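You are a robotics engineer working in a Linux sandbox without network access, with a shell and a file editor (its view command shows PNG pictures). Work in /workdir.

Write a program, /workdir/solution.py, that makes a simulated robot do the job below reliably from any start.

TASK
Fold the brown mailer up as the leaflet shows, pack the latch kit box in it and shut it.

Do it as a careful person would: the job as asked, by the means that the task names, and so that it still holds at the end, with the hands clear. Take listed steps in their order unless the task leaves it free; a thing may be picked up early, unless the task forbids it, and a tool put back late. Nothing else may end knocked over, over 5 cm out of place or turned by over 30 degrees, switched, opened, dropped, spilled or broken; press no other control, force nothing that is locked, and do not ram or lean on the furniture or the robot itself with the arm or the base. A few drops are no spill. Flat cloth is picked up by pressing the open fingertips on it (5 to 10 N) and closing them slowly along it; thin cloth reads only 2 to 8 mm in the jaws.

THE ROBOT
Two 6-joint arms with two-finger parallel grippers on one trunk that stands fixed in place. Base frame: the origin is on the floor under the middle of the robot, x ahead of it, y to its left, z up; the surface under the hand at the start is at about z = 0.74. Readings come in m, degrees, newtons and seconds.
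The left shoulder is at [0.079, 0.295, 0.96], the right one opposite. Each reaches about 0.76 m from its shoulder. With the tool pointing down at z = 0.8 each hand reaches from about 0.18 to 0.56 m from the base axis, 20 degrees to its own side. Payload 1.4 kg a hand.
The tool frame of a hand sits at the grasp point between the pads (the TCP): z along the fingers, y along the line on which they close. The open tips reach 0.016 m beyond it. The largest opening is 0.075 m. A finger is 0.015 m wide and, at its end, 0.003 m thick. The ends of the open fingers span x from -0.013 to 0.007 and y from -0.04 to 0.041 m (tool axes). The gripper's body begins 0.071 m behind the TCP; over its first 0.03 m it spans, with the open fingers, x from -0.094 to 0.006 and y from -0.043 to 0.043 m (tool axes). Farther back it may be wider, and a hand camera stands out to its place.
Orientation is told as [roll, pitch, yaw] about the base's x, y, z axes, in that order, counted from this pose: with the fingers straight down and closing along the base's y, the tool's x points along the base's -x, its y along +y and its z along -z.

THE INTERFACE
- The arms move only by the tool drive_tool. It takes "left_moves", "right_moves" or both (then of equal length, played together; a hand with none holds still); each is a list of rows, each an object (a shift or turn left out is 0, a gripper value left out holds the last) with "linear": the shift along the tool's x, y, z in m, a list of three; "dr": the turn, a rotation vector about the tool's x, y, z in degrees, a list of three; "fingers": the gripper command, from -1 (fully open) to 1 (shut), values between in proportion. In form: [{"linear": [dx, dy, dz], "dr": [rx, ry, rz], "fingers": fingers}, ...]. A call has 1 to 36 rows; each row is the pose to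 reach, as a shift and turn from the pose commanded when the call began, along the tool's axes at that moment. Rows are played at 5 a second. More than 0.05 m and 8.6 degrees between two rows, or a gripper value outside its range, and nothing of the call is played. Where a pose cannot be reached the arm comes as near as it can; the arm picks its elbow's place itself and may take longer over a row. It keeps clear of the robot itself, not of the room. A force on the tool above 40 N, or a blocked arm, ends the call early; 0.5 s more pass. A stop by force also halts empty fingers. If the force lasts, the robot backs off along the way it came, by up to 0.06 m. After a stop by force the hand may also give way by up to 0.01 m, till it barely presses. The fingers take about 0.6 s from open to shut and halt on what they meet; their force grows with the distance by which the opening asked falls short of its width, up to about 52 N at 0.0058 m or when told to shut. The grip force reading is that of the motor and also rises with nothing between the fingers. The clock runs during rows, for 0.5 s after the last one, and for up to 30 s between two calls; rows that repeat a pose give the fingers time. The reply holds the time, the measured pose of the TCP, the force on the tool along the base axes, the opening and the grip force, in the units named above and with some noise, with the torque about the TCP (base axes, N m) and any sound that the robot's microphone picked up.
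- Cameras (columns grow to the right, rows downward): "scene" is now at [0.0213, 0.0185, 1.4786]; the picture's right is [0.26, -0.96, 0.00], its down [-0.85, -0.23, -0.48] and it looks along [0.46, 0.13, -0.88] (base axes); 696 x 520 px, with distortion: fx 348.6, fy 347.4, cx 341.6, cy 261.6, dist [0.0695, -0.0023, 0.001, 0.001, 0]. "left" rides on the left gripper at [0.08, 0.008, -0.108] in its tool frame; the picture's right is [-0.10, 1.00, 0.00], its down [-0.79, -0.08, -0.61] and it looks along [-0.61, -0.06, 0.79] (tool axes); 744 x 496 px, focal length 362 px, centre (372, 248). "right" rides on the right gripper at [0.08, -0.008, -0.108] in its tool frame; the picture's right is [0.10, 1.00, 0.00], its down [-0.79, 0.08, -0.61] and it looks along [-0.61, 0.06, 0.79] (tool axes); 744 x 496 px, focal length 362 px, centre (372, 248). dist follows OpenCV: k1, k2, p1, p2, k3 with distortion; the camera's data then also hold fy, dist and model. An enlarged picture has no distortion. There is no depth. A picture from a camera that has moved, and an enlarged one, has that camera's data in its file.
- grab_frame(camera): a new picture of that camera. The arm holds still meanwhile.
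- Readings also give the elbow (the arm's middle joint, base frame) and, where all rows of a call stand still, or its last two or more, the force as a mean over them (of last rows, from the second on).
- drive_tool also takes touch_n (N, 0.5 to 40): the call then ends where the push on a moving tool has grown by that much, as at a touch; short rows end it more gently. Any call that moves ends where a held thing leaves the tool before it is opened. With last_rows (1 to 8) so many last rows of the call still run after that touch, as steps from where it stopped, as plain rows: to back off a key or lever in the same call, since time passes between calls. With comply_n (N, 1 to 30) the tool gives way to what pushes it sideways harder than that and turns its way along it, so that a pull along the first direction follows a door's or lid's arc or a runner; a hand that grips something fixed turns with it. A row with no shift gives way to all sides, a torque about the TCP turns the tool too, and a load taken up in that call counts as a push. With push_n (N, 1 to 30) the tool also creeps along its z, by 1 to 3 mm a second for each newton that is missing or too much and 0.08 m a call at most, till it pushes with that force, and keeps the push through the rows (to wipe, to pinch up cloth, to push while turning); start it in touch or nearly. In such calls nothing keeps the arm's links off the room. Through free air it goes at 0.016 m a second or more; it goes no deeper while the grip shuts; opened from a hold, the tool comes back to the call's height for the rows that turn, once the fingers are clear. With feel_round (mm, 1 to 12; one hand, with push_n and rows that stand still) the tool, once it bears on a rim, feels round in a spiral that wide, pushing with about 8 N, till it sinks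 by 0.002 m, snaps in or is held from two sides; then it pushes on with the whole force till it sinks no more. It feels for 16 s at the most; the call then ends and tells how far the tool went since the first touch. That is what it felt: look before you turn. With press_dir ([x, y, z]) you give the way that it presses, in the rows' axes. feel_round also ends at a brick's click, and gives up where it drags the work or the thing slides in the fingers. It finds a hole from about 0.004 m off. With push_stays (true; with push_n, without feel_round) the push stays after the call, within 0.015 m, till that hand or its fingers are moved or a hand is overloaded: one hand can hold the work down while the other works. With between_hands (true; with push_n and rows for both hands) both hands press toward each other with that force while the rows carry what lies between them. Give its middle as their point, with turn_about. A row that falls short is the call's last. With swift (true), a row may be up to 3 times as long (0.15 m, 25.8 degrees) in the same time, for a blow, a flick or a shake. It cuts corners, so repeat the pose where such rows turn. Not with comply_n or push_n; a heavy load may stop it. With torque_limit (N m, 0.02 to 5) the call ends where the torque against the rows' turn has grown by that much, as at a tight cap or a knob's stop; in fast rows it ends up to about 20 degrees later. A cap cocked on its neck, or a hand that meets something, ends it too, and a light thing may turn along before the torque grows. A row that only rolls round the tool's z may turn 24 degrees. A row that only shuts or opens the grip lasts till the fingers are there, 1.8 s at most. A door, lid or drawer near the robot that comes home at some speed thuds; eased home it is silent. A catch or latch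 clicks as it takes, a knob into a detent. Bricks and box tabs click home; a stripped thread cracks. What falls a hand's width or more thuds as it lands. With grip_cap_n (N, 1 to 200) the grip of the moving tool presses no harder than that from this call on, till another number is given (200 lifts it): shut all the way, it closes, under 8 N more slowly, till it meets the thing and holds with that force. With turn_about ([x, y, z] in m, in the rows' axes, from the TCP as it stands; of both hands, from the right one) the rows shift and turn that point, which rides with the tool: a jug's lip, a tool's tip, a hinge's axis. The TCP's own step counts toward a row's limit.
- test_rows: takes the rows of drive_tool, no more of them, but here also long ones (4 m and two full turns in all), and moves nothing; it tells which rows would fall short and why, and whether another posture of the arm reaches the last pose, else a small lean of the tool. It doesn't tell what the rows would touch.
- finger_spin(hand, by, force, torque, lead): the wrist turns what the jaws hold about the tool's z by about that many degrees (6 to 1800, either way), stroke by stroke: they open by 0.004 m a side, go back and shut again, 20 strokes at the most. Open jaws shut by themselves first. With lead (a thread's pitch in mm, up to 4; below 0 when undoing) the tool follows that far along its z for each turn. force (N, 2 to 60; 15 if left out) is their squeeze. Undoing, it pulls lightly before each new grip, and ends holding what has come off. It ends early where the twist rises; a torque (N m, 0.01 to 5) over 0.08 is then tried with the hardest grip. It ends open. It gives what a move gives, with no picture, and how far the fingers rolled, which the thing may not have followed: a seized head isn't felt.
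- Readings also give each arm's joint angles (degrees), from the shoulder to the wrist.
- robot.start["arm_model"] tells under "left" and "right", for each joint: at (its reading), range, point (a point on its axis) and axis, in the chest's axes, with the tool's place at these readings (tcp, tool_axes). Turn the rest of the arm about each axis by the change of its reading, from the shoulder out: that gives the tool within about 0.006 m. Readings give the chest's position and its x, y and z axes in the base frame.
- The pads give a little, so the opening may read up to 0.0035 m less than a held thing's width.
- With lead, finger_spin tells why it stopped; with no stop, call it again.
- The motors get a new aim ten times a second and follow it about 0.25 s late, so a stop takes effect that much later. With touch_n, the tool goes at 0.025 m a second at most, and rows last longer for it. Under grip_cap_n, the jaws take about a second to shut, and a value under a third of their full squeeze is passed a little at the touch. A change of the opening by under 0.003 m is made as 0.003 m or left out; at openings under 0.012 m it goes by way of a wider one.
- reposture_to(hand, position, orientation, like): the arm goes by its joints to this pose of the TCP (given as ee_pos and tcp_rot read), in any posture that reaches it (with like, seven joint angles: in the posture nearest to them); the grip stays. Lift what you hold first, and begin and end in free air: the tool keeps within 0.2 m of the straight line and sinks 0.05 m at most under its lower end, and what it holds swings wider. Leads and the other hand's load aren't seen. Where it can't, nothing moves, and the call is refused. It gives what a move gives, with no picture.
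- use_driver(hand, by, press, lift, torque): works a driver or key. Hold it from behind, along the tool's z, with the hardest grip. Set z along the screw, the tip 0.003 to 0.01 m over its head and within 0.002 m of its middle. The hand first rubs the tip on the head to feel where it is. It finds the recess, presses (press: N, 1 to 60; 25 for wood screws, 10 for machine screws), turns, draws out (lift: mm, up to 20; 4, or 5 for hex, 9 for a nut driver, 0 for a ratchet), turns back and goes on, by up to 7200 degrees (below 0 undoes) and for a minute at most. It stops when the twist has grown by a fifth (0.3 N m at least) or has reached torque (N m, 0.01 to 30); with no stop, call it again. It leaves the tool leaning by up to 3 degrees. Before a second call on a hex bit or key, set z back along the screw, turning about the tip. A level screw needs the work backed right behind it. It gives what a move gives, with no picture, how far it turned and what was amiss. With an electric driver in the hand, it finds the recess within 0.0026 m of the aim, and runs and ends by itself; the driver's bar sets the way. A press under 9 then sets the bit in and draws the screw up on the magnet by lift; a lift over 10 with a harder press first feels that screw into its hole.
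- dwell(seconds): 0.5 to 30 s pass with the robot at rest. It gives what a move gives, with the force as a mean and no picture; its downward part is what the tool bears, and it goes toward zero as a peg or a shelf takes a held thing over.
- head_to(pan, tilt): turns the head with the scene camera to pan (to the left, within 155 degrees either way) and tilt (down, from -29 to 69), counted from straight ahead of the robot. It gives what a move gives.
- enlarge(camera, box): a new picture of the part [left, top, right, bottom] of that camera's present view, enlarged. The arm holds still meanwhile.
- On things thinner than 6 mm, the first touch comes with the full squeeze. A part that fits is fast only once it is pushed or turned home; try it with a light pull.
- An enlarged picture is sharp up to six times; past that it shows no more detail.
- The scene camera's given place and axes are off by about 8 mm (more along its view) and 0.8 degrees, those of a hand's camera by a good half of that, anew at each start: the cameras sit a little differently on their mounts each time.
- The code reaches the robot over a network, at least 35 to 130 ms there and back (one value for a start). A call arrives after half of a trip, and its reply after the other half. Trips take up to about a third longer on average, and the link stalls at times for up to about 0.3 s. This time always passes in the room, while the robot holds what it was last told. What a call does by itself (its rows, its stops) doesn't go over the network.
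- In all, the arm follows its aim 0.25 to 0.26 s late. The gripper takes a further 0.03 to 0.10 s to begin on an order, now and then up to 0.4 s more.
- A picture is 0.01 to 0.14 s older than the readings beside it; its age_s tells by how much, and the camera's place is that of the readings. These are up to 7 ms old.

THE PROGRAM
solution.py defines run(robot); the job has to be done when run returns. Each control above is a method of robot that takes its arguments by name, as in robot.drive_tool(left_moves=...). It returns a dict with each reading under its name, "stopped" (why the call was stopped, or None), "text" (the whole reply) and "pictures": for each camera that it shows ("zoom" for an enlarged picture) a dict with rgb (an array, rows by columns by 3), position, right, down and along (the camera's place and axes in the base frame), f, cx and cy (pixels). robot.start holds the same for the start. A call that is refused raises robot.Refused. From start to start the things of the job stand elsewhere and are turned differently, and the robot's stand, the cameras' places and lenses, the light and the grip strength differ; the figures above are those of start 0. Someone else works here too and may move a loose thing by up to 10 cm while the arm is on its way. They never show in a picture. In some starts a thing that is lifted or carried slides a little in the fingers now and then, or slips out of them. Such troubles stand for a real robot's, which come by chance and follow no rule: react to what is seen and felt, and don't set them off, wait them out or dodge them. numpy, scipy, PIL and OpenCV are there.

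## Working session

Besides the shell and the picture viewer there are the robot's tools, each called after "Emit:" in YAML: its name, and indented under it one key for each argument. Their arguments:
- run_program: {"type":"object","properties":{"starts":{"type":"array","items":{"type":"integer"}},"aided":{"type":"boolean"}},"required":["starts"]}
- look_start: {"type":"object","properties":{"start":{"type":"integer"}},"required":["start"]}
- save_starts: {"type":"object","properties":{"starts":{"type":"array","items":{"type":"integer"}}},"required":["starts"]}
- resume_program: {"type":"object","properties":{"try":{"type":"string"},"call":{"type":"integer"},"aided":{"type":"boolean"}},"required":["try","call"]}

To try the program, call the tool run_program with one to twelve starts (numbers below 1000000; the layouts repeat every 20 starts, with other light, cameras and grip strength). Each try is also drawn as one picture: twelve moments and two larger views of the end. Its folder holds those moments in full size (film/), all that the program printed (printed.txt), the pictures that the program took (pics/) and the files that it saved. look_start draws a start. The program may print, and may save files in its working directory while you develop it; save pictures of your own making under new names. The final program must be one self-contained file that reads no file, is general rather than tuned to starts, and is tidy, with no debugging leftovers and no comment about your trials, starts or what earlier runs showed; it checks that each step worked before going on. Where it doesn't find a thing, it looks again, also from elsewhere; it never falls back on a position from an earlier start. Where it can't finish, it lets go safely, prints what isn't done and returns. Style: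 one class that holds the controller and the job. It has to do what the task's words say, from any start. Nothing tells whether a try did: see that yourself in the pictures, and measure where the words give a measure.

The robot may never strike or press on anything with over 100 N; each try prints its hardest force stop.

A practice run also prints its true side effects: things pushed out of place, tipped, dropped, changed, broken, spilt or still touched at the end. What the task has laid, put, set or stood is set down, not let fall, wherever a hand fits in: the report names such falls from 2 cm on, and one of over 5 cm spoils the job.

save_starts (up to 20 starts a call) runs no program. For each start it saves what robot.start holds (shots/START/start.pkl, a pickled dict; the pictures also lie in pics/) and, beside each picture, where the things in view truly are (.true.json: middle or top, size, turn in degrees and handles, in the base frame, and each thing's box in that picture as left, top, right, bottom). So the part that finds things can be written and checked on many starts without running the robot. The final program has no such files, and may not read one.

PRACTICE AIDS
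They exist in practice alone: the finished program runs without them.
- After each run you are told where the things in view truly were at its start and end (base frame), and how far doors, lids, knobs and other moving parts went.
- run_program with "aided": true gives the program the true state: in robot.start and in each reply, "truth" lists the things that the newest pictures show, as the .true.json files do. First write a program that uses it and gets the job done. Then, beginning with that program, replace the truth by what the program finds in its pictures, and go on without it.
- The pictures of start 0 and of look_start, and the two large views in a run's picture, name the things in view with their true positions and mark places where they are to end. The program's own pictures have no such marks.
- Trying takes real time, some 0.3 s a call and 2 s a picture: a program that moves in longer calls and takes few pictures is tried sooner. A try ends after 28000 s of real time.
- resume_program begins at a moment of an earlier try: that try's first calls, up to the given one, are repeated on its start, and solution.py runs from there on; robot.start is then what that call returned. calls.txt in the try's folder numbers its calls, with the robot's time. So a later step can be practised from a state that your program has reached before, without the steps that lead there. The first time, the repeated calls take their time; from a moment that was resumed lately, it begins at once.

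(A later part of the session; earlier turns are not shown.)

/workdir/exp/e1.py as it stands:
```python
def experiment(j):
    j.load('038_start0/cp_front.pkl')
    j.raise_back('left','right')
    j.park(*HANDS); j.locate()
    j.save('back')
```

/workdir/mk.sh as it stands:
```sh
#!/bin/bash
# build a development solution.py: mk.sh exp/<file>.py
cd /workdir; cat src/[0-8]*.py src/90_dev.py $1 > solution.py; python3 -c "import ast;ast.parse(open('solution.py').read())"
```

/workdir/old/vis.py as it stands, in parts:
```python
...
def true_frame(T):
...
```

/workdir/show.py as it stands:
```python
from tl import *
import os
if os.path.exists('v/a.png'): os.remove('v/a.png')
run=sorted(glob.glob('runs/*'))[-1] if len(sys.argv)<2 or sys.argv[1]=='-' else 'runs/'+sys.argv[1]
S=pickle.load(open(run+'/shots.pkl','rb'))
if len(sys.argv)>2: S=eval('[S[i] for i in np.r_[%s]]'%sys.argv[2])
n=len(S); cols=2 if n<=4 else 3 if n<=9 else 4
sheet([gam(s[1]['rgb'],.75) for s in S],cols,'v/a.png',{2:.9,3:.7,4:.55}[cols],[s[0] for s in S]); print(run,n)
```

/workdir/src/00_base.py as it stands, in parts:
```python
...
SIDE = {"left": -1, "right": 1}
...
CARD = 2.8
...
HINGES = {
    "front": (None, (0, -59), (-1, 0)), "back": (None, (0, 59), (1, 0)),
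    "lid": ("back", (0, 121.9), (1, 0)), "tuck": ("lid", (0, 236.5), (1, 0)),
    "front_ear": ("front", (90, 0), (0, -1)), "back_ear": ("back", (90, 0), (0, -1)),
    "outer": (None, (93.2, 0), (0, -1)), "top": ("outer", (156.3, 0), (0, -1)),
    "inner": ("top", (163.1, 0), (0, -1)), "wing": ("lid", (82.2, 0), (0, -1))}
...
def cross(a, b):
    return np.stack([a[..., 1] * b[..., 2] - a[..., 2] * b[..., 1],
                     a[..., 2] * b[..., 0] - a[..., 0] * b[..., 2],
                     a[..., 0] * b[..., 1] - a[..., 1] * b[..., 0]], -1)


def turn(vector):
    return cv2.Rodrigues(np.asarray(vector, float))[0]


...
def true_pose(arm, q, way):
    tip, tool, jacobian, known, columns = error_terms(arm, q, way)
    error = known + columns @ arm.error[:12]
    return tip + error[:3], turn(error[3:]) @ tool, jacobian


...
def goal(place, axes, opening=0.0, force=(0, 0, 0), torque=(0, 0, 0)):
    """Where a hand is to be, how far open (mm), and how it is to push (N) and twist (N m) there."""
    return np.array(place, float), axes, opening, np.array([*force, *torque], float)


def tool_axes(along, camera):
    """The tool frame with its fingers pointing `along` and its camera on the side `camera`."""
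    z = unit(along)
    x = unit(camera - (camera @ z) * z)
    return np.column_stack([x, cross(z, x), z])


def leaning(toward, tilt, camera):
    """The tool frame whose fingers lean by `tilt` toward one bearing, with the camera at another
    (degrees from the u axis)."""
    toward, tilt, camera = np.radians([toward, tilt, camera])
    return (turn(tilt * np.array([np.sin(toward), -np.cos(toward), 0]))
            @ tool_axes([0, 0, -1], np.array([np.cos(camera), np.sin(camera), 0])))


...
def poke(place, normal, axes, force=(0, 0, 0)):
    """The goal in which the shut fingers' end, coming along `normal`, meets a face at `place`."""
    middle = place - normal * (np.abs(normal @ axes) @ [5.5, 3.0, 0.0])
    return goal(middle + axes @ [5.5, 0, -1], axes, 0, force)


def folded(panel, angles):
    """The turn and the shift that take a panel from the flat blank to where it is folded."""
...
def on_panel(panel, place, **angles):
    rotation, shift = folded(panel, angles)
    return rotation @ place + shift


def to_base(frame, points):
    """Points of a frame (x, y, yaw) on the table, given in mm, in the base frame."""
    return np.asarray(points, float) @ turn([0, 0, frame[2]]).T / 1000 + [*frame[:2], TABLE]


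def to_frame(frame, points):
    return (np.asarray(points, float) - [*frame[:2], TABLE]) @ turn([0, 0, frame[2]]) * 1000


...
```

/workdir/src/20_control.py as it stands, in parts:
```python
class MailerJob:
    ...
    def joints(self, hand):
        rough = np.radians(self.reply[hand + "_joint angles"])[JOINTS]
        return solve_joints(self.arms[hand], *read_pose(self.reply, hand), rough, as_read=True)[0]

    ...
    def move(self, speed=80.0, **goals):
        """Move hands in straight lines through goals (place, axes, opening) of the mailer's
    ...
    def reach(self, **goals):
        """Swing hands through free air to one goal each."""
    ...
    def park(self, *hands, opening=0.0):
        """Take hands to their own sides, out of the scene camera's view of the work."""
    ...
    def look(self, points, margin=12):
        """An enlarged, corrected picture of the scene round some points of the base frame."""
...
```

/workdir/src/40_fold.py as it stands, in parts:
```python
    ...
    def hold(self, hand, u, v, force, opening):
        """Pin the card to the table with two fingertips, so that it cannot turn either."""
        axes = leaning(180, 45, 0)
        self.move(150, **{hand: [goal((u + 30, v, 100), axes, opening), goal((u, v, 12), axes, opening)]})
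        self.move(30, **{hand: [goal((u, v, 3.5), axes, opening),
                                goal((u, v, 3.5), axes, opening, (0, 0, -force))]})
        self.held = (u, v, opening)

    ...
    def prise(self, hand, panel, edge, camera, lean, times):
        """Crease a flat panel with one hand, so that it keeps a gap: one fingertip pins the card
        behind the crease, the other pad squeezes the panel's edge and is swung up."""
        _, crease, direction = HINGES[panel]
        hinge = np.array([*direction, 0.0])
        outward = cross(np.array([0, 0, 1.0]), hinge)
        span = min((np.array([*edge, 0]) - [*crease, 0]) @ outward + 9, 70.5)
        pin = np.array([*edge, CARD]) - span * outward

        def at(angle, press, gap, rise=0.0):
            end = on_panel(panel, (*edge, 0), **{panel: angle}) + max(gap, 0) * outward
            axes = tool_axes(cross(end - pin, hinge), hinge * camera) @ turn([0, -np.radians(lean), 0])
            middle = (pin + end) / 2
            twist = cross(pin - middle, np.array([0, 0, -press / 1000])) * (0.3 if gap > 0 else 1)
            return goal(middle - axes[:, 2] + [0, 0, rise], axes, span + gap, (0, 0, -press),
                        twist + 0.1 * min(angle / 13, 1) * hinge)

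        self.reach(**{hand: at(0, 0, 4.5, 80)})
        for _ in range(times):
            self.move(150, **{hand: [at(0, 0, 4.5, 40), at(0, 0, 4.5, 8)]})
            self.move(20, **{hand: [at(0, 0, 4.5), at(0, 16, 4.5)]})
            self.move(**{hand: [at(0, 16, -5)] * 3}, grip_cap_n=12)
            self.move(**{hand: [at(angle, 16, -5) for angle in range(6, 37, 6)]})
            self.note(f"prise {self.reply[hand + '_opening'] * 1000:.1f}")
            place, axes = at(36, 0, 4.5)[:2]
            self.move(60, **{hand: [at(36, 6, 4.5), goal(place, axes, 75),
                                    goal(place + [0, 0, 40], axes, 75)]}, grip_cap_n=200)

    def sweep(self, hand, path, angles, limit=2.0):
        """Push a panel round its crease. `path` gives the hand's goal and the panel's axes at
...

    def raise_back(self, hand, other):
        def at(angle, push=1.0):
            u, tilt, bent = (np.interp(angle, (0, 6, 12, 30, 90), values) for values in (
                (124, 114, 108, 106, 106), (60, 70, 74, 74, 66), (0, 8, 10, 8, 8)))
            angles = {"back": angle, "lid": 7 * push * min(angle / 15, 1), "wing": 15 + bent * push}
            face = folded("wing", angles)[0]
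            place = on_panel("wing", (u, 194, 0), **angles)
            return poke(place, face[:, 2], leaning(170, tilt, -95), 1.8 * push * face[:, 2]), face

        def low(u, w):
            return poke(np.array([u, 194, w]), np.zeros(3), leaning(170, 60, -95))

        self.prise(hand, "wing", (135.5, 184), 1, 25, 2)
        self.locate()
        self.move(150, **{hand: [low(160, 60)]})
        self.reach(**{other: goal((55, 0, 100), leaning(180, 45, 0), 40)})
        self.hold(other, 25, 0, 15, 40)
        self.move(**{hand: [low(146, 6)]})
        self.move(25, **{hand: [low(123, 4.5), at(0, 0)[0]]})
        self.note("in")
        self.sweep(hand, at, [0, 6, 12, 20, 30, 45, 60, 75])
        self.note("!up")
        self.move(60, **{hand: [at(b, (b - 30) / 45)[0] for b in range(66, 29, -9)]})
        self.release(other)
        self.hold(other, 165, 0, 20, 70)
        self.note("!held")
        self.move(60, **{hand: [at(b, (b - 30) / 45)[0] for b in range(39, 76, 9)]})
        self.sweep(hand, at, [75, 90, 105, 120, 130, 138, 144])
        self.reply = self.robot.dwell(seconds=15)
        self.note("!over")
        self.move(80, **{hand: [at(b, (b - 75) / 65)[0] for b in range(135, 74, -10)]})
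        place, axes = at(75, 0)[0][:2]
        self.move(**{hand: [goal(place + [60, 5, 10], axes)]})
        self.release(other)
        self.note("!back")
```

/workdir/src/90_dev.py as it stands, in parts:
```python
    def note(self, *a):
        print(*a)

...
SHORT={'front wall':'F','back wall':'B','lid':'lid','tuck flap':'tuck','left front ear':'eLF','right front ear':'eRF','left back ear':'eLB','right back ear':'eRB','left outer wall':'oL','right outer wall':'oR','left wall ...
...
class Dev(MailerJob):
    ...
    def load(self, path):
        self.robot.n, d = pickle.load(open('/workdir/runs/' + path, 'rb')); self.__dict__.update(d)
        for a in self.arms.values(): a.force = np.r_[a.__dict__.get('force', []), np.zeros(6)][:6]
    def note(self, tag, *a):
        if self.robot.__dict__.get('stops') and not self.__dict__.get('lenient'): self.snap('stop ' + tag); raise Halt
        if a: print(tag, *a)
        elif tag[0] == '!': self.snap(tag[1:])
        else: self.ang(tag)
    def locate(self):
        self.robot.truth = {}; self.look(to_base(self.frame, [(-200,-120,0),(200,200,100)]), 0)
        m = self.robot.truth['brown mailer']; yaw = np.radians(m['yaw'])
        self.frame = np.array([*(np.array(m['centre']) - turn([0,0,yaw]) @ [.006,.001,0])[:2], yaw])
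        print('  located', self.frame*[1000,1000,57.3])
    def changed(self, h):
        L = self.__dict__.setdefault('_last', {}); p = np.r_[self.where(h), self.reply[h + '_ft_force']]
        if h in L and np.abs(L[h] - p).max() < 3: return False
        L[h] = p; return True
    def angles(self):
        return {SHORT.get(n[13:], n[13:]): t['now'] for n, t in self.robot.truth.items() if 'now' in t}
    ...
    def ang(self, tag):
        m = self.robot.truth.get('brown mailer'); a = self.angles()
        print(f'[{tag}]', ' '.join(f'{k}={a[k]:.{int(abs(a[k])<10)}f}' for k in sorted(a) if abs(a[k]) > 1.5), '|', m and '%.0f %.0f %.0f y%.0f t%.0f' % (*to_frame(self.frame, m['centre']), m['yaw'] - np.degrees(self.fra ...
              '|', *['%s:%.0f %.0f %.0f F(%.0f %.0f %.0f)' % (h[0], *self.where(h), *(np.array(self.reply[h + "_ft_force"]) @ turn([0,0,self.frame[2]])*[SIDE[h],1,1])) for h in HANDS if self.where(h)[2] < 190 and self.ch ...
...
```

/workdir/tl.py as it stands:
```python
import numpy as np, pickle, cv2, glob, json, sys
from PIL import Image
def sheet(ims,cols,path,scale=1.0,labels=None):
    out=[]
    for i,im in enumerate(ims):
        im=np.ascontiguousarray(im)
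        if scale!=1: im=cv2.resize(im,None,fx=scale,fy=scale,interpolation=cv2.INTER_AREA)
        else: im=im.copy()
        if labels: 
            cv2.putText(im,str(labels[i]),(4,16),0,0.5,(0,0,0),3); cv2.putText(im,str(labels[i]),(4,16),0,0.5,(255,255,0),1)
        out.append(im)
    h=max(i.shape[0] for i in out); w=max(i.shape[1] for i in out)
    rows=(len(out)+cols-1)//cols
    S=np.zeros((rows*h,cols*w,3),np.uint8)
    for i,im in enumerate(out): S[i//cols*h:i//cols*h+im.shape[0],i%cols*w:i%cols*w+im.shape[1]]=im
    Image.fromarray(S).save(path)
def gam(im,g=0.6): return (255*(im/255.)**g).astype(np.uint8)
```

```bash
cd /workdir; cat > exp/k2.py <<'E'
def experiment(j):
    j.load('038_start0/cp_front.pkl')
    def trial(hand,panel,edge,lean,share,cap,press=16,sq=5,pics=0,back=9):
        _, crease, direction = HINGES[panel]
        hinge = np.array([*direction, 0.0]); outward = cross(np.array([0, 0, 1.0]), hinge)
        span = min((np.array([*edge, 0]) - [*crease, 0]) @ outward + back, 70.5)
        pin = np.array([*edge, CARD]) - span * outward
        def at(angle, press, gap, rise=0.0, share=1):
            end = on_panel(panel, (*edge, 0), **{panel: angle}) + max(gap, 0) * outward
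            axes = tool_axes(cross(end - pin, hinge), hinge) @ turn([0, -np.radians(lean), 0])
            middle = (pin + end) / 2
            twist = cross(pin - middle, np.array([0, 0, -press / 1000])) * share
            return goal(middle - axes[:, 2] + [0, 0, rise], axes, span + gap, (0, 0, -press), twist + 0.1 * min(angle / 13, 1) * hinge)
        j.reach(**{hand: at(0, 0, 4.5, 80)})
        j.move(150, **{hand: [at(0, 0, 4.5, 40), at(0, 0, 4.5, 8)]})
        log=[]
        def rec(t):
            a=j.arms[hand]; R=true_pose(a,j.joints(hand),a.way)[1]; k={'wing':'w%s','back_ear':'e%sB','inner':'i%s'}[panel]%hand[0].upper()
            if pics:
                p=j.robot.enlarge(camera=hand,box=[222,120,522,320])['pictures']['zoom']; j.__dict__.setdefault('shots',[]).append((t,p)); pickle.dump(j.shots,open('shots.pkl','wb'))
            log.append('%s: t%.1f o%.1f g%.0f a%.0f'%(t,np.degrees(np.arcsin(R[2,1]))*SIDE[hand],j.reply[hand+'_opening']*1000,j.reply[hand+'_grasp_force'],j.angles().get(k,-99)))
        j.move(20, **{hand: [at(0, 0, 4.5), at(0, press, 4.5,0,.3)]}); rec('down')
        j.move(**{hand: [at(0, press, -sq,0,share)] * 3}, grip_cap_n=cap); rec('sq')
        j.move(**{hand: [at(0, press, -sq,0,share)] * 3}); rec('sq2')
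        for A in ((3,6),(12,18),(24,30)):
            j.move(**{hand: [at(angle, press, -sq) for angle in A]}); rec(str(A[-1]))
        print(hand,panel,lean,share,cap,press,sq,'span',span,'\n  ',' | '.join(log))
        place, axes = at(30, 0, 4.5)[:2]
        j.move(60, **{hand: [at(30, 6, 4.5), goal(place, axes, 75), goal(place + [0, 0, 60], axes, 75)]}, grip_cap_n=200)
        j.locate()
    trial('left','wing',(135.5,184),22,.6,10,22,12,1)
    trial('left','back_ear',(144,80),22,.6,14,22,60,1,4)
    j.park('left')
    trial('right','wing',(135.5,184),26,.6,200,22,4,0)
    trial('right','back_ear',(144,80),22,.6,10,22,60,0,4)
E
./mk.sh exp/k2.py
```

```text
(no output)
```

Emit:
resume_program:
  try: "038_start0"
  call: 148
  aided: true

```text
start 0: the program ran to its end; ended at 305 s after 53 calls; force stops 0; side effects: none; picture: runs/042_start0/film.png
truly, at the start (base frame, m): brown mailer middle [0.375, 0.164, 0.741], turned -127.0 degrees; latch kit box middle [0.454, -0.119, 0.754], turned -2.0 degrees; brown mailer inside top [0.379, 0.162, 0.743], turned -127.0 degrees; brown mailer front wall middle [0.303, 0.218, 0.741], turned to 0.0 degrees (shut 90.0, open 0.0); brown mailer left front ear middle [0.373, 0.311, 0.741], turned to -0.0 degrees (shut 90.0, open 0.0); brown mailer left outer wall middle [0.45, 0.264, 0.741], turned to -0.0 degrees (shut 90.0, open 0.0); brown mailer right front ear middle [0.234, 0.124, 0.741], turned to -0.0 degrees (shut 90.0, open 0.0); brown mailer right outer wall middle [0.301, 0.064, 0.741], turned to -0.0 degrees (shut 90.0, open 0.0); brown mailer back wall middle [0.448, 0.11, 0.741], turned to -0.0 degrees (shut 90.0, open 0.0); brown mailer left wall top middle [0.471, 0.292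, 0.741], turned to 0.0 degrees (shut 90.0, open 0.0); brown mailer left back ear middle [0.516, 0.204, 0.741], turned to 0.0 degrees (shut 90.0, open 0.0); brown mailer right wall top middle [0.28, 0.036, 0.741], turned to 0.0 degrees (shut 90.0, open 0.0); brown mailer left inner wall middle [0.491, 0.32, 0.741], turned to 0.0 degrees (shut 90.0, open 0.0); brown mailer right back ear middle [0.378, 0.018, 0.741], turned to 0.0 degrees (shut 90.0, open 0.0); brown mailer right inner wall middle [0.259, 0.008, 0.741], turned to 0.0 degrees (shut 90.0, open 0.0); brown mailer lid middle [0.519, 0.057, 0.741], turned to -0.0 degrees (shut 90.0, open 0.0)
truly, at the end (base frame, m): brown mailer middle [0.362, 0.033, 0.742], turned -92.0 degrees; latch kit box middle [0.551, -0.234, 0.754], turned 60.0 degrees; brown mailer inside top [0.366, 0.033, 0.743], turned -92.0 degrees; brown mailer right back ear middle [0.448, -0.086, 0.744], turned to 6.2 degrees (shut 90.0, open 0.0); brown mailer right outer wall middle [0.358, -0.092, 0.742], turned to 0.2 degrees (shut 90.0, open 0.0); brown mailer right lid wing middle [0.539, -0.078, 0.745], turned to 8.8 degrees (shut 90.0, open 0.0); brown mailer right wall top middle [0.357, -0.127, 0.742], turned to 0.4 degrees (shut 90.0, open 0.0); brown mailer right inner wall middle [0.356, -0.161, 0.742], turned to -0.0 degrees (shut 90.0, open 0.0); brown mailer back wall middle [0.453, 0.03, 0.742], turned to -0.0 degrees (shut 90.0, open 0.0); brown mailer right front ear middle [0.295, -0.082, 0.771], turned to -0.8 degrees (shut 90.0, open 0.0); brown mailer lid middle [0.541, 0.027, 0.742], turned to -0.0 degrees (shut 90.0, open 0.0); brown mailer front wall middle [0.299, 0.035, 0.772], turned to 82.2 degrees (shut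 90.0, open 0.0); brown mailer tuck flap middle [0.627, 0.025, 0.742], turned to 0.2 degrees (shut 90.0, open 0.0); brown mailer left back ear middle [0.455, 0.146, 0.745], turned to 8.3 degrees (shut 90.0, open 0.0); brown mailer left lid wing middle [0.545, 0.133, 0.745], turned to 8.1 degrees (shut 90.0, open 0.0); brown mailer left outer wall middle [0.366, 0.158, 0.742], turned to -0.0 degrees (shut 90.0, open 0.0)
truly, parts that move: brown mailer front wall turns from 90 (shut) to 0 (open) degrees: 0 at the start, 0 to 82.5 on the way, 82.2 at the end; brown mailer left front ear turns from 90 (shut) to 0 (open) degrees: -0 at the start, -0.8 to -0 on the way, -0.8 at the end; brown mailer left outer wall turns from 90 (shut) to 0 (open) degrees: -0 at the start, -0 to 0.1 on the way, -0 at the end; brown mailer right front ear turns from 90 (shut) to 0 (open) degrees: -0 at the start, -0.8 to -0 on the way, -0.8 at the end; brown mailer right outer wall turns from 90 (shut) to 0 (open) degrees: -0 at the start, -0 to 0.2 on the way, 0.2 at the end; brown mailer back wall turns from 90 (shut) to 0 (open) degrees: -0 at the start, -0.1 to 0.4 on the way, -0 at the end; brown mailer left wall top turns from 90 (shut) to 0 (open) degrees: 0 at the start, 0 to 0.3 on the way, 0.3 at the end; brown mailer left back ear turns from 90 (shut) to 0 (open) degrees: 0 at the start, 0 to 29 on the way, 8.3 at the end
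left wing 22 0.6 10 22 12 span 62.3 
   down: t1.5 o66.8 g0 a0 | sq: t1.8 o55.6 g14 a0 | sq2: t1.8 o55.4 g12 a0 | 6: t-3.4 o55.4 g12 a6 | 18: t-13.2 o54.9 g10 a17 | 30: t-23.2 o54.3 g7 a28
  located [362.1  37.  -91. ]
left back_ear 22 0.6 14 22 60 span 58.0 
   down: t1.8 o61.9 g0 a0 | sq: t1.8 o54.3 g13 a0 | sq2: t1.8 o54.3 g14 a0 | 6: t-3.2 o54.3 g12 a6 | 18: t-14.5 o53.8 g9 a17 | 30: t-25.9 o51.2 g13 a29
  located [362.1  37.  -91. ]
right wing 26 0.6 200 22 4 span 62.3 
   down: t1.5 o66.3 g0 a0 | sq: t1.2 o60.3 g10 a0 | sq2: t1.2 o60.3 g10 a0 | 6: t-3.0 o60.3 g10 a5 | 18: t-13.1 o59.8 g7 a17 | 30: t-22.9 o59.0 g3 a29
  located [362.2  36.  -92. ]
right back_ear 22 0.6 10 22 60 span 58.0 
   down: t1.6 o62.4 g0 a0 | sq: t1.7 o55.6 g11 a0 | sq2: t1.7 o55.6 g11 a0 | 6: t-3.1 o55.4 g10 a5 | 18: t-14.1 o55.1 g7 a17 | 30: t-25.8 o51.2 g13 a29
  located [361.2  39.  -92. ]
```

```bash
cd /workdir; python3 show.py - 0:6
```

```text
runs/042_start0 6
```

View /workdir/v/a.png

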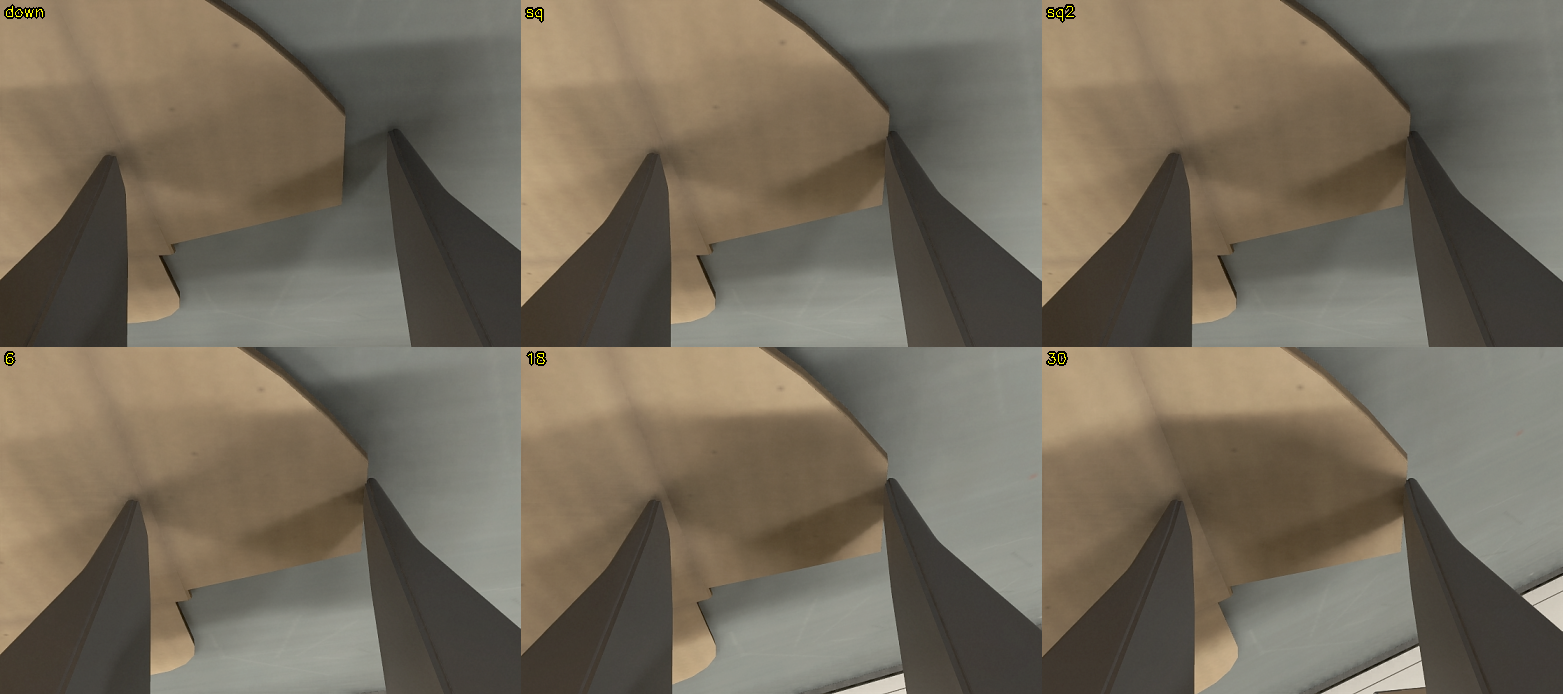

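```bash
cd /workdir; python3 - <<'E'
from geo import *
S=pickle.load(open('/workdir/runs/022_start0/shots.pkl','rb')); T=S[-1][3]; fr=S[-1][2]
for n,t in T.items():
    if 'now' in t: print(n[13:],to_frame(fr,t['centre']),t.get('size'))
E
```

```text
left inner wall [-188.     1.1    2. ] None
left wall top [-154.     1.3    2. ] None
left front ear [-110.1  -87.4    2. ] None
right inner wall [200.2   2.8   2. ] None
left outer wall [-118.9    1.4    2. ] None
right wall top [166.2   2.7   2. ] None
left back ear [-109.8   90.7    2. ] None
right front ear [123.  -86.8   2. ] None
right outer wall [131.2   2.5   2. ] None
```

```bash
cd /workdir; python3 - <<'E'
s=open('/workdir/src/90_dev.py').read()
a=s.index("    def locate(self):"); b=s.index("    def changed(")
s=s[:a]+'''    def true_frame(self):
        a = self.angles(); P = []; Q = []
        for n, t in self.robot.truth.items():
            k = SHORT.get(n[13:])
            if k is None: continue
            s = 'L' if 'L' in k else 'R'; A = dict(front=a.get('F'), back=a.get('B'), lid=a.get('lid'), tuck=a.get('tuck'), front_ear=a.get(f'e{s}F'), back_ear=a.get(f'e{s}B'), outer=a.get('o' + s), top=a.get('t' + s), inner=a.get('i' + s), wing=a.get('w' + s))
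            p, c = {'F': ('front', (0, -90.5)), 'B': ('back', (0, 90.5)), 'lid': ('lid', (0, 179)), 'tuck': ('tuck', (0, 265)), 'eF': ('front_ear', (116.5, -89)), 'eB': ('back_ear', (116.5, 89)), 'o': ('outer', (125, 0)), 't': ('top', (160.1, 0)), 'i': ('inner', (194.1, 0)), 'w': ('wing', (105.5, 177.5))}[k.replace('L', '').replace('R', '')]
            x = p
            while x and A[x] is not None: x = HINGES[x][0]
            if x or p in ('lid', 'tuck', 'wing'): continue
            P.append(on_panel(p, (*c, 1.4), **{k: v or 0 for k, v in A.items()}) * [-1 if s == 'L' else 1, 1, 1]); Q.append(t['centre'])
        P.append((0, 0, 1.4)); Q.append(self.robot.truth['brown mailer']['centre'])
        return least_squares(lambda x: (to_base(x, P) - Q)[:, :2].ravel() * 1000, self.frame).x + [-.0018, .0062, -.0044]
    def locate(self):
        self.robot.truth = {}; self.look(to_base(self.frame, [(u, v, w) for u in (-230, 230) for v in (-125, 200) for w in (0, 120)]), 0)
        self.frame = self.true_frame()
        print('  located', self.frame*[1000,1000,57.3])
'''+s[b:]
s=s.replace("""m and '%.0f %.0f %.0f y%.0f t%.0f' % (*to_frame(self.frame, m['centre']), m['yaw'] - np.degrees(self.frame[2]), m['tilt']),""","""m and '%.0f %.0f y%.1f' % (*to_frame(self.frame, [*f[:2], 0])[:2], np.degrees(f[2] - self.frame[2])) + (' UP%.0f t%.0f' % ((m['centre'][2] - .7415) * 1000, m['tilt']) if m['tilt'] > .9 else ''),""")
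s=s.replace("m = self.robot.truth.get('brown mailer'); a = self.angles()","m = self.robot.truth.get('brown mailer'); a = self.angles(); f = m and self.true_frame()")
open('/workdir/src/90_dev.py','w').write(s)
s=open('/workdir/src/40_fold.py').read()
s=s.replace("def at(angle, press, gap, rise=0.0):","def at(angle, press, gap, rise=0.0, share=1.0):")
s=s.replace("* (0.3 if gap > 0 else 1)","* share")
s=s.replace("at(0, 16, 4.5)]","at(0, 20, 4.5, share=0.3)]").replace("[at(0, 16, -5)] * 3","[at(0, 22, -12, share=0.6)] * 3").replace("at(angle, 16, -5)","at(angle, 22, -12)")
open('/workdir/src/40_fold.py','w').write(s)
E
sed -i "s/    j.raise_back/    j.locate(); j.raise_back/" exp/e1.py; ./mk.sh exp/e1.py
```

```text
(no output)
```

Emit:
resume_program:
  try: "038_start0"
  call: 148
  aided: true

```text
start 0: the program ran to its end; ended at 333 s after 49 calls; force stops 0; side effects: none; picture: runs/043_start0/film.png
truly, at the start (base frame, m): brown mailer middle [0.375, 0.164, 0.741], turned -127.0 degrees; latch kit box middle [0.454, -0.119, 0.754], turned -2.0 degrees; brown mailer inside top [0.379, 0.162, 0.743], turned -127.0 degrees; brown mailer front wall middle [0.303, 0.218, 0.741], turned to 0.0 degrees (shut 90.0, open 0.0); brown mailer left front ear middle [0.373, 0.311, 0.741], turned to -0.0 degrees (shut 90.0, open 0.0); brown mailer left outer wall middle [0.45, 0.264, 0.741], turned to -0.0 degrees (shut 90.0, open 0.0); brown mailer right front ear middle [0.234, 0.124, 0.741], turned to -0.0 degrees (shut 90.0, open 0.0); brown mailer right outer wall middle [0.301, 0.064, 0.741], turned to -0.0 degrees (shut 90.0, open 0.0); brown mailer back wall middle [0.448, 0.11, 0.741], turned to -0.0 degrees (shut 90.0,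 open 0.0); brown mailer left wall top middle [0.471, 0.292, 0.741], turned to 0.0 degrees (shut 90.0, open 0.0); brown mailer left back ear middle [0.516, 0.204, 0.741], turned to 0.0 degrees (shut 90.0, open 0.0); brown mailer right wall top middle [0.28, 0.036, 0.741], turned to 0.0 degrees (shut 90.0, open 0.0); brown mailer left inner wall middle [0.491, 0.32, 0.741], turned to 0.0 degrees (shut 90.0, open 0.0); brown mailer right back ear middle [0.378, 0.018, 0.741], turned to 0.0 degrees (shut 90.0, open 0.0); brown mailer right inner wall middle [0.259, 0.008, 0.741], turned to 0.0 degrees (shut 90.0, open 0.0); brown mailer lid middle [0.519, 0.057, 0.741], turned to -0.0 degrees (shut 90.0, open 0.0)
truly, at the end (base frame, m): brown mailer middle [0.363, 0.033, 0.742], turned -92.0 degrees; latch kit box middle [0.551, -0.234, 0.754], turned 60.0 degrees; brown mailer inside top [0.367, 0.033, 0.743], turned -92.0 degrees; brown mailer left inner wall middle [0.369, 0.227, 0.742], turned to -0.0 degrees (shut 90.0, open 0.0); brown mailer left front ear middle [0.303, 0.15, 0.771], turned to -0.8 degrees (shut 90.0, open 0.0); brown mailer left wall top middle [0.368, 0.192, 0.742], turned to 0.3 degrees (shut 90.0, open 0.0); brown mailer left outer wall middle [0.367, 0.158, 0.741], turned to 0.0 degrees (shut 90.0, open 0.0); brown mailer right inner wall middle [0.358, -0.161, 0.742], turned to 0.7 degrees (shut 90.0, open 0.0); brown mailer right wall top middle [0.359, -0.127, 0.742], turned to -0.6 degrees (shut 90.0, open 0.0); ice chest middle [0.517, -0.73, 0.828], turned -90.0 degrees; brown mailer right front ear middle [0.297, -0.082, 0.771], turned to -0.8 degrees (shut 90.0, open 0.0); brown mailer left back ear middle [0.456, 0.146, 0.742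], turned to 0.2 degrees (shut 90.0, open 0.0); brown mailer right outer wall middle [0.36, -0.092, 0.742], turned to 0.0 degrees (shut 90.0, open 0.0)
truly, parts that move: brown mailer front wall turns from 90 (shut) to 0 (open) degrees: 0 at the start, 0 to 82.5 on the way, 82.3 at the end; brown mailer left front ear turns from 90 (shut) to 0 (open) degrees: -0 at the start, -0.8 to -0 on the way, -0.8 at the end; brown mailer left outer wall turns from 90 (shut) to 0 (open) degrees: -0 at the start, -0 to 0.1 on the way, 0 at the end; brown mailer right front ear turns from 90 (shut) to 0 (open) degrees: -0 at the start, -0.8 to -0 on the way, -0.8 at the end; brown mailer right outer wall turns from 90 (shut) to 0 (open) degrees: -0 at the start, -0 to -0 on the way, 0 at the end; brown mailer back wall turns from 90 (shut) to 0 (open) degrees: -0 at the start, -0.1 to 12 on the way, 0.6 at the end; brown mailer left wall top turns from 90 (shut) to 0 (open) degrees: 0 at the start, 0 to 0.3 on the way, 0.3 at the end; brown mailer left back ear turns from 90 (shut) to 0 (open) degrees: 0 at the start, 0 to 0.3 on the way, 0.2 at the end
  located [361.2  35.6 -91.7]
[prise 51.7] F=82 wL=33 | -1 0 y0.1 | l:103 179 12 F(1 -0 22)
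[prise 52.0] F=82 wL=46 | -2 0 y0.0 |
  located [361.6  38.4 -91.9]
[in] F=82 wL=19 | -0 0 y0.0 | l:125 183 6 F(-1 -3 -0) r:27 -2 -0 F(-1 1 15)
[6 [ 0.4  2.1 -0. ]] B=2.3 F=82 wL=32 | -0 0 y0.0 | l:113 184 26 F(2 2 -1)
[12 [-0.6  2.2  3.6]] B=6.0 F=82 lid=2.6 wL=37 | -0 0 y0.0 | l:110 181 38 F(2 2 -2)
[20 [-0.3  2.5  3.6]] B=12 F=82 lid=5.7 wL=40 | -0 0 y0.0 | l:109 174 55 F(1 3 -4)
[30 [ 0.1  0.5 -8.6]] F=82 wL=25 | -0 0 y0.0 | l:103 159 84 F(1 -0 -0)
[45 [ 0.3 -2.5 -8.5]] F=82 wL=25 | -0 0 y0.0 | l:104 136 111 F(2 2 -1)
[60 [ 0.4 -0.2 -5. ]] F=82 wL=25 | -0 0 y0.0 | l:105 107 125 F(1 2 -0)
[75 [ 0.2 -1.  -2.2]] F=82 wL=25 | -0 0 y0.0 | l:106 75 135 F(-0 2 -1)
[up] F=82 wL=25 | -0 0 y0.0 |
[held] F=82 wL=25 | -1 0 y-0.0 | l:107 173 69 F(-0 -1 0) r:170 -7 -1 F(-0 1 20)
[90 [-0.8  0.4 -8.9]] F=82 wL=25 | -0 0 y-0.0 | l:104 33 134 F(0 1 -1)
[105 [-0.4 -0.8 -6.2]] F=82 wL=25 | -0 0 y-0.0 | l:105 2 126 F(1 1 -0)
[120 [-0.1 -0.4 -1.8]] F=82 wL=25 | -0 0 y-0.0 | l:106 -25 111 F(0 2 -0)
[130 [ 0.5 -0.5 -1.8]] F=82 wL=25 | -0 0 y-0.0 | l:106 -43 96 F(-0 1 1)
[138 [-1.4 -2.  -2.2]] F=82 wL=25 | -0 0 y-0.0 | l:107 -57 81 F(-1 -0 2)
[144 [-0.9 -0.3 -0.4]] F=82 wL=25 | -0 0 y-0.0 | l:107 -63 70 F(1 -0 2)
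[over] F=82 | -0 0 y-0.0 |
[back] F=82 wL=25 | -1 -0 y0.0 | l:167 95 142 F(-2 -1 -0) r:195 3 100 F(0 -2 -0)
  located [361.6  39.1 -91.9]
CHECKPOINT back call 197 t 332.9
```

```bash
cd /workdir; python3 - <<'E'
s=open('/workdir/src/40_fold.py').read()
a=s.index("    def raise_back("); b=s.index('        self.note("!up")')
s=s[:a]+'''    def raise_back(self, hand, other):
        def at(angle, push=1.0):
            angles = {"back": angle, "lid": 6 * push}
            face = folded("lid", angles)[0]
            axes = leaning(172, np.interp(angle, (10, 20, 75, 120), (74, 78, 78, 66)), -95)
            return poke(on_panel("lid", (72, 194, 0), **angles), face[:, 2], axes, 1.8 * push * face[:, 2]), face

        def low(u, w, tilt=60, force=(0, 0, 0)):
            return poke(np.array([u, 194, w]), np.zeros(3), leaning(172, tilt, -95), force)

        self.prise(hand, "wing", (135.5, 184), 1, 25, 2)
        self.locate()
        self.move(150, **{hand: [low(160, 60)]})
        self.reach(**{other: goal((55, 0, 100), leaning(180, 45, 0), 40)})
        self.hold(other, 25, 0, 15, 40)
        self.move(**{hand: [low(146, 6)]})
        self.move(25, **{hand: [low(123, 4.5), low(105, 10, 64, (-1, 0, 1))]})
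        self.note("in")
        self.move(25, **{hand: [low(88, 18, 69, (-1.5, 0, 1.5)), at(10)[0]]})
        self.note("!in")
        self.sweep(hand, at, [10, 20, 30, 45, 60, 75])
'''+s[b:]
s=s.replace("goal(place + [60, 5, 10], axes)","goal(place + [100, 5, 10], axes)")
open('/workdir/src/40_fold.py','w').write(s)
E
./mk.sh exp/e1.py
```

```text
(no output)
```

Emit:
resume_program:
  try: "038_start0"
  call: 148
  aided: true

```text
start 0: the program ran to its end; ended at 335 s after 49 calls; force stops 0; side effects: none; picture: runs/044_start0/film.png
truly, at the start (base frame, m): brown mailer middle [0.375, 0.164, 0.741], turned -127.0 degrees; latch kit box middle [0.454, -0.119, 0.754], turned -2.0 degrees; brown mailer inside top [0.379, 0.162, 0.743], turned -127.0 degrees; brown mailer front wall middle [0.303, 0.218, 0.741], turned to 0.0 degrees (shut 90.0, open 0.0); brown mailer left front ear middle [0.373, 0.311, 0.741], turned to -0.0 degrees (shut 90.0, open 0.0); brown mailer left outer wall middle [0.45, 0.264, 0.741], turned to -0.0 degrees (shut 90.0, open 0.0); brown mailer right front ear middle [0.234, 0.124, 0.741], turned to -0.0 degrees (shut 90.0, open 0.0); brown mailer right outer wall middle [0.301, 0.064, 0.741], turned to -0.0 degrees (shut 90.0, open 0.0); brown mailer back wall middle [0.448, 0.11, 0.741], turned to -0.0 degrees (shut 90.0, open 0.0); brown mailer left wall top middle [0.471, 0.292, 0.741], turned to 0.0 degrees (shut 90.0, open 0.0); brown mailer left back ear middle [0.516, 0.204, 0.741], turned to 0.0 degrees (shut 90.0, open 0.0); brown mailer right wall top middle [0.28, 0.036, 0.741], turned to 0.0 degrees (shut 90.0, open 0.0); brown mailer left inner wall middle [0.491, 0.32, 0.741],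 turned to 0.0 degrees (shut 90.0, open 0.0); brown mailer right back ear middle [0.378, 0.018, 0.741], turned to 0.0 degrees (shut 90.0, open 0.0); brown mailer right inner wall middle [0.259, 0.008, 0.741], turned to 0.0 degrees (shut 90.0, open 0.0); brown mailer lid middle [0.519, 0.057, 0.741], turned to -0.0 degrees (shut 90.0, open 0.0)
truly, at the end (base frame, m): brown mailer middle [0.363, 0.032, 0.742], turned -92.0 degrees; latch kit box middle [0.551, -0.234, 0.754], turned 60.0 degrees; brown mailer inside top [0.367, 0.032, 0.743], turned -92.0 degrees; brown mailer left inner wall middle [0.369, 0.226, 0.742], turned to -0.1 degrees (shut 90.0, open 0.0); brown mailer left front ear middle [0.303, 0.15, 0.771], turned to -0.8 degrees (shut 90.0, open 0.0); brown mailer left wall top middle [0.368, 0.192, 0.742], turned to 0.2 degrees (shut 90.0, open 0.0); brown mailer left lid wing middle [0.434, 0.134, 0.862], turned to 20.8 degrees (shut 90.0, open 0.0); brown mailer right inner wall middle [0.358, -0.162, 0.742], turned to 0.7 degrees (shut 90.0, open 0.0); brown mailer left outer wall middle [0.367, 0.157, 0.741], turned to 0.0 degrees (shut 90.0, open 0.0); brown mailer left back ear middle [0.431, 0.146, 0.771], turned to -1.2 degrees (shut 90.0, open 0.0); brown mailer right wall top middle [0.359, -0.128, 0.742], turned to -0.7 degrees (shut 90.0, open 0.0); brown mailer right front ear middle [0.297, -0.083, 0.771], turned to -0.8 degrees (shut 90.0, open 0.0); ice chest middle [0.517, -0.73, 0.828], turned -90.0 degrees; brown mailer right lid wing middle [0.436, -0.076, 0.861], turned to 0.2 degrees (shut 90.0, open 0.0); brown mailer right outer wall middle [0.36, -0.093, 0.742], turned to 0.1 degrees (shut 90.0, open 0.0); brown mailer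 right back ear middle [0.424, -0.086, 0.771], turned to -1.2 degrees (shut 90.0, open 0.0)
truly, parts that move: brown mailer front wall turns from 90 (shut) to 0 (open) degrees: 0 at the start, 0 to 82.5 on the way, 82.3 at the end; brown mailer left front ear turns from 90 (shut) to 0 (open) degrees: -0 at the start, -0.8 to -0 on the way, -0.8 at the end; brown mailer left outer wall turns from 90 (shut) to 0 (open) degrees: -0 at the start, -0.4 to 0.1 on the way, 0 at the end; brown mailer right front ear turns from 90 (shut) to 0 (open) degrees: -0 at the start, -0.8 to -0 on the way, -0.8 at the end; brown mailer right outer wall turns from 90 (shut) to 0 (open) degrees: -0 at the start, -0 to 2.3 on the way, 0.1 at the end; brown mailer back wall turns from 90 (shut) to 0 (open) degrees: -0 at the start, -0.1 to 109.3 on the way, 81.2 at the end; brown mailer left wall top turns from 90 (shut) to 0 (open) degrees: 0 at the start, 0 to 0.3 on the way, 0.2 at the end; brown mailer left back ear turns from 90 (shut) to 0 (open) degrees: 0 at the start, -7.6 to 0.3 on the way, -1.2 at the end
  located [361.2  35.6 -91.7]
[prise 51.0] F=82 wL=33 | -1 0 y0.1 | l:103 179 12 F(1 -1 22)
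[prise 52.0] F=82 wL=46 | -2 0 y0.1 |
  located [361.7  38.4 -91.8]
[in] F=82 wL=29 | 0 -0 y-0.0 | l:107 185 9 F(1 -0 -1) r:27 -2 -0 F(-0 1 15)
[in] B=7.3 F=82 lid=3.3 wL=33 | 1 0 y-0.6 | l:83 188 22 F(2 -0 -2)
[20 [-4.9  4.1  7.2]] B=15 F=82 lid=7.8 wL=31 | 1 0 y-0.5 | l:77 179 41 F(0 1 -2)
[30 [-3.9  3.8  3.6]] B=27 F=82 lid=7.8 wL=29 | 1 0 y-0.6 | l:76 169 65 F(1 2 -3)
[45 [-3.5  4.2 -1.2]] B=44 F=82 lid=7.8 wL=25 | 1 0 y-0.6 | l:76 145 95 F(4 3 -4)
[60 [-1.8  2.9 -0.7]] B=60 F=82 lid=7.8 wL=21 | 1 1 y-0.6 | l:74 119 116 F(1 3 -2)
[75 [ 0.7 -0.3 -1.6]] B=76 F=82 lid=7.5 wL=21 | 1 1 y-0.6 | l:72 87 133 F(2 3 -1)
[up] B=76 F=82 lid=7.5 wL=21 | 1 1 y-0.7 |
[held] B=34 F=82 wL=22 | 1 0 y-0.6 | l:73 174 66 F(0 -1 1) r:171 -11 -0 F(3 -4 24)
[90 [-2.1  0.9 -4.2]] B=94 F=82 lid=5.3 oR=2.3 wL=21 | 2 -0 y-0.5 UP3 t2 | l:74 49 135 F(1 2 -0)
[105 [-2.2  1.2 -4.9]] B=109 F=82 lid=5.3 oR=1.9 wL=21 | 2 -0 y-0.5 UP4 t2 | l:75 14 129 F(0 0 -1)
[120 [-0.9 -0.2 -0.8]] B=109 F=82 lid=5.3 wL=21 | 1 -1 y-0.5 | l:73 -15 118 F(1 1 1)
[130 [-0.9  0.2  1.2]] B=109 F=82 lid=5.3 wL=21 | 1 -2 y-0.4 | l:73 -33 106 F(-0 2 1)
[138 [-0.8  0.9  0.3]] B=109 F=82 lid=9.7 wL=21 | 1 -2 y-0.4 | l:73 -47 91 F(2 1 2)
[144 [-0.9  2.   1.9]] B=109 F=82 eLB=-3.8 eRB=-3.9 lid=15 wL=21 | 1 -2 y-0.4 | l:73 -54 81 F(1 3 2)
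[over] F=82 eLB=-7.6 eRB=-7.6 lid=13 wL=21 | 1 -1 y-0.2 |
[back] wL=21 | 0 -0 y-0.1 | l:170 100 140 F(-1 -1 0) r:194 -3 99 F(-1 -1 -3)
  located [361.6  38.2 -91.9]
CHECKPOINT back call 197 t 334.8
```

```bash
cd /workdir; python3 show.py
```

```text
runs/044_start0 5
```

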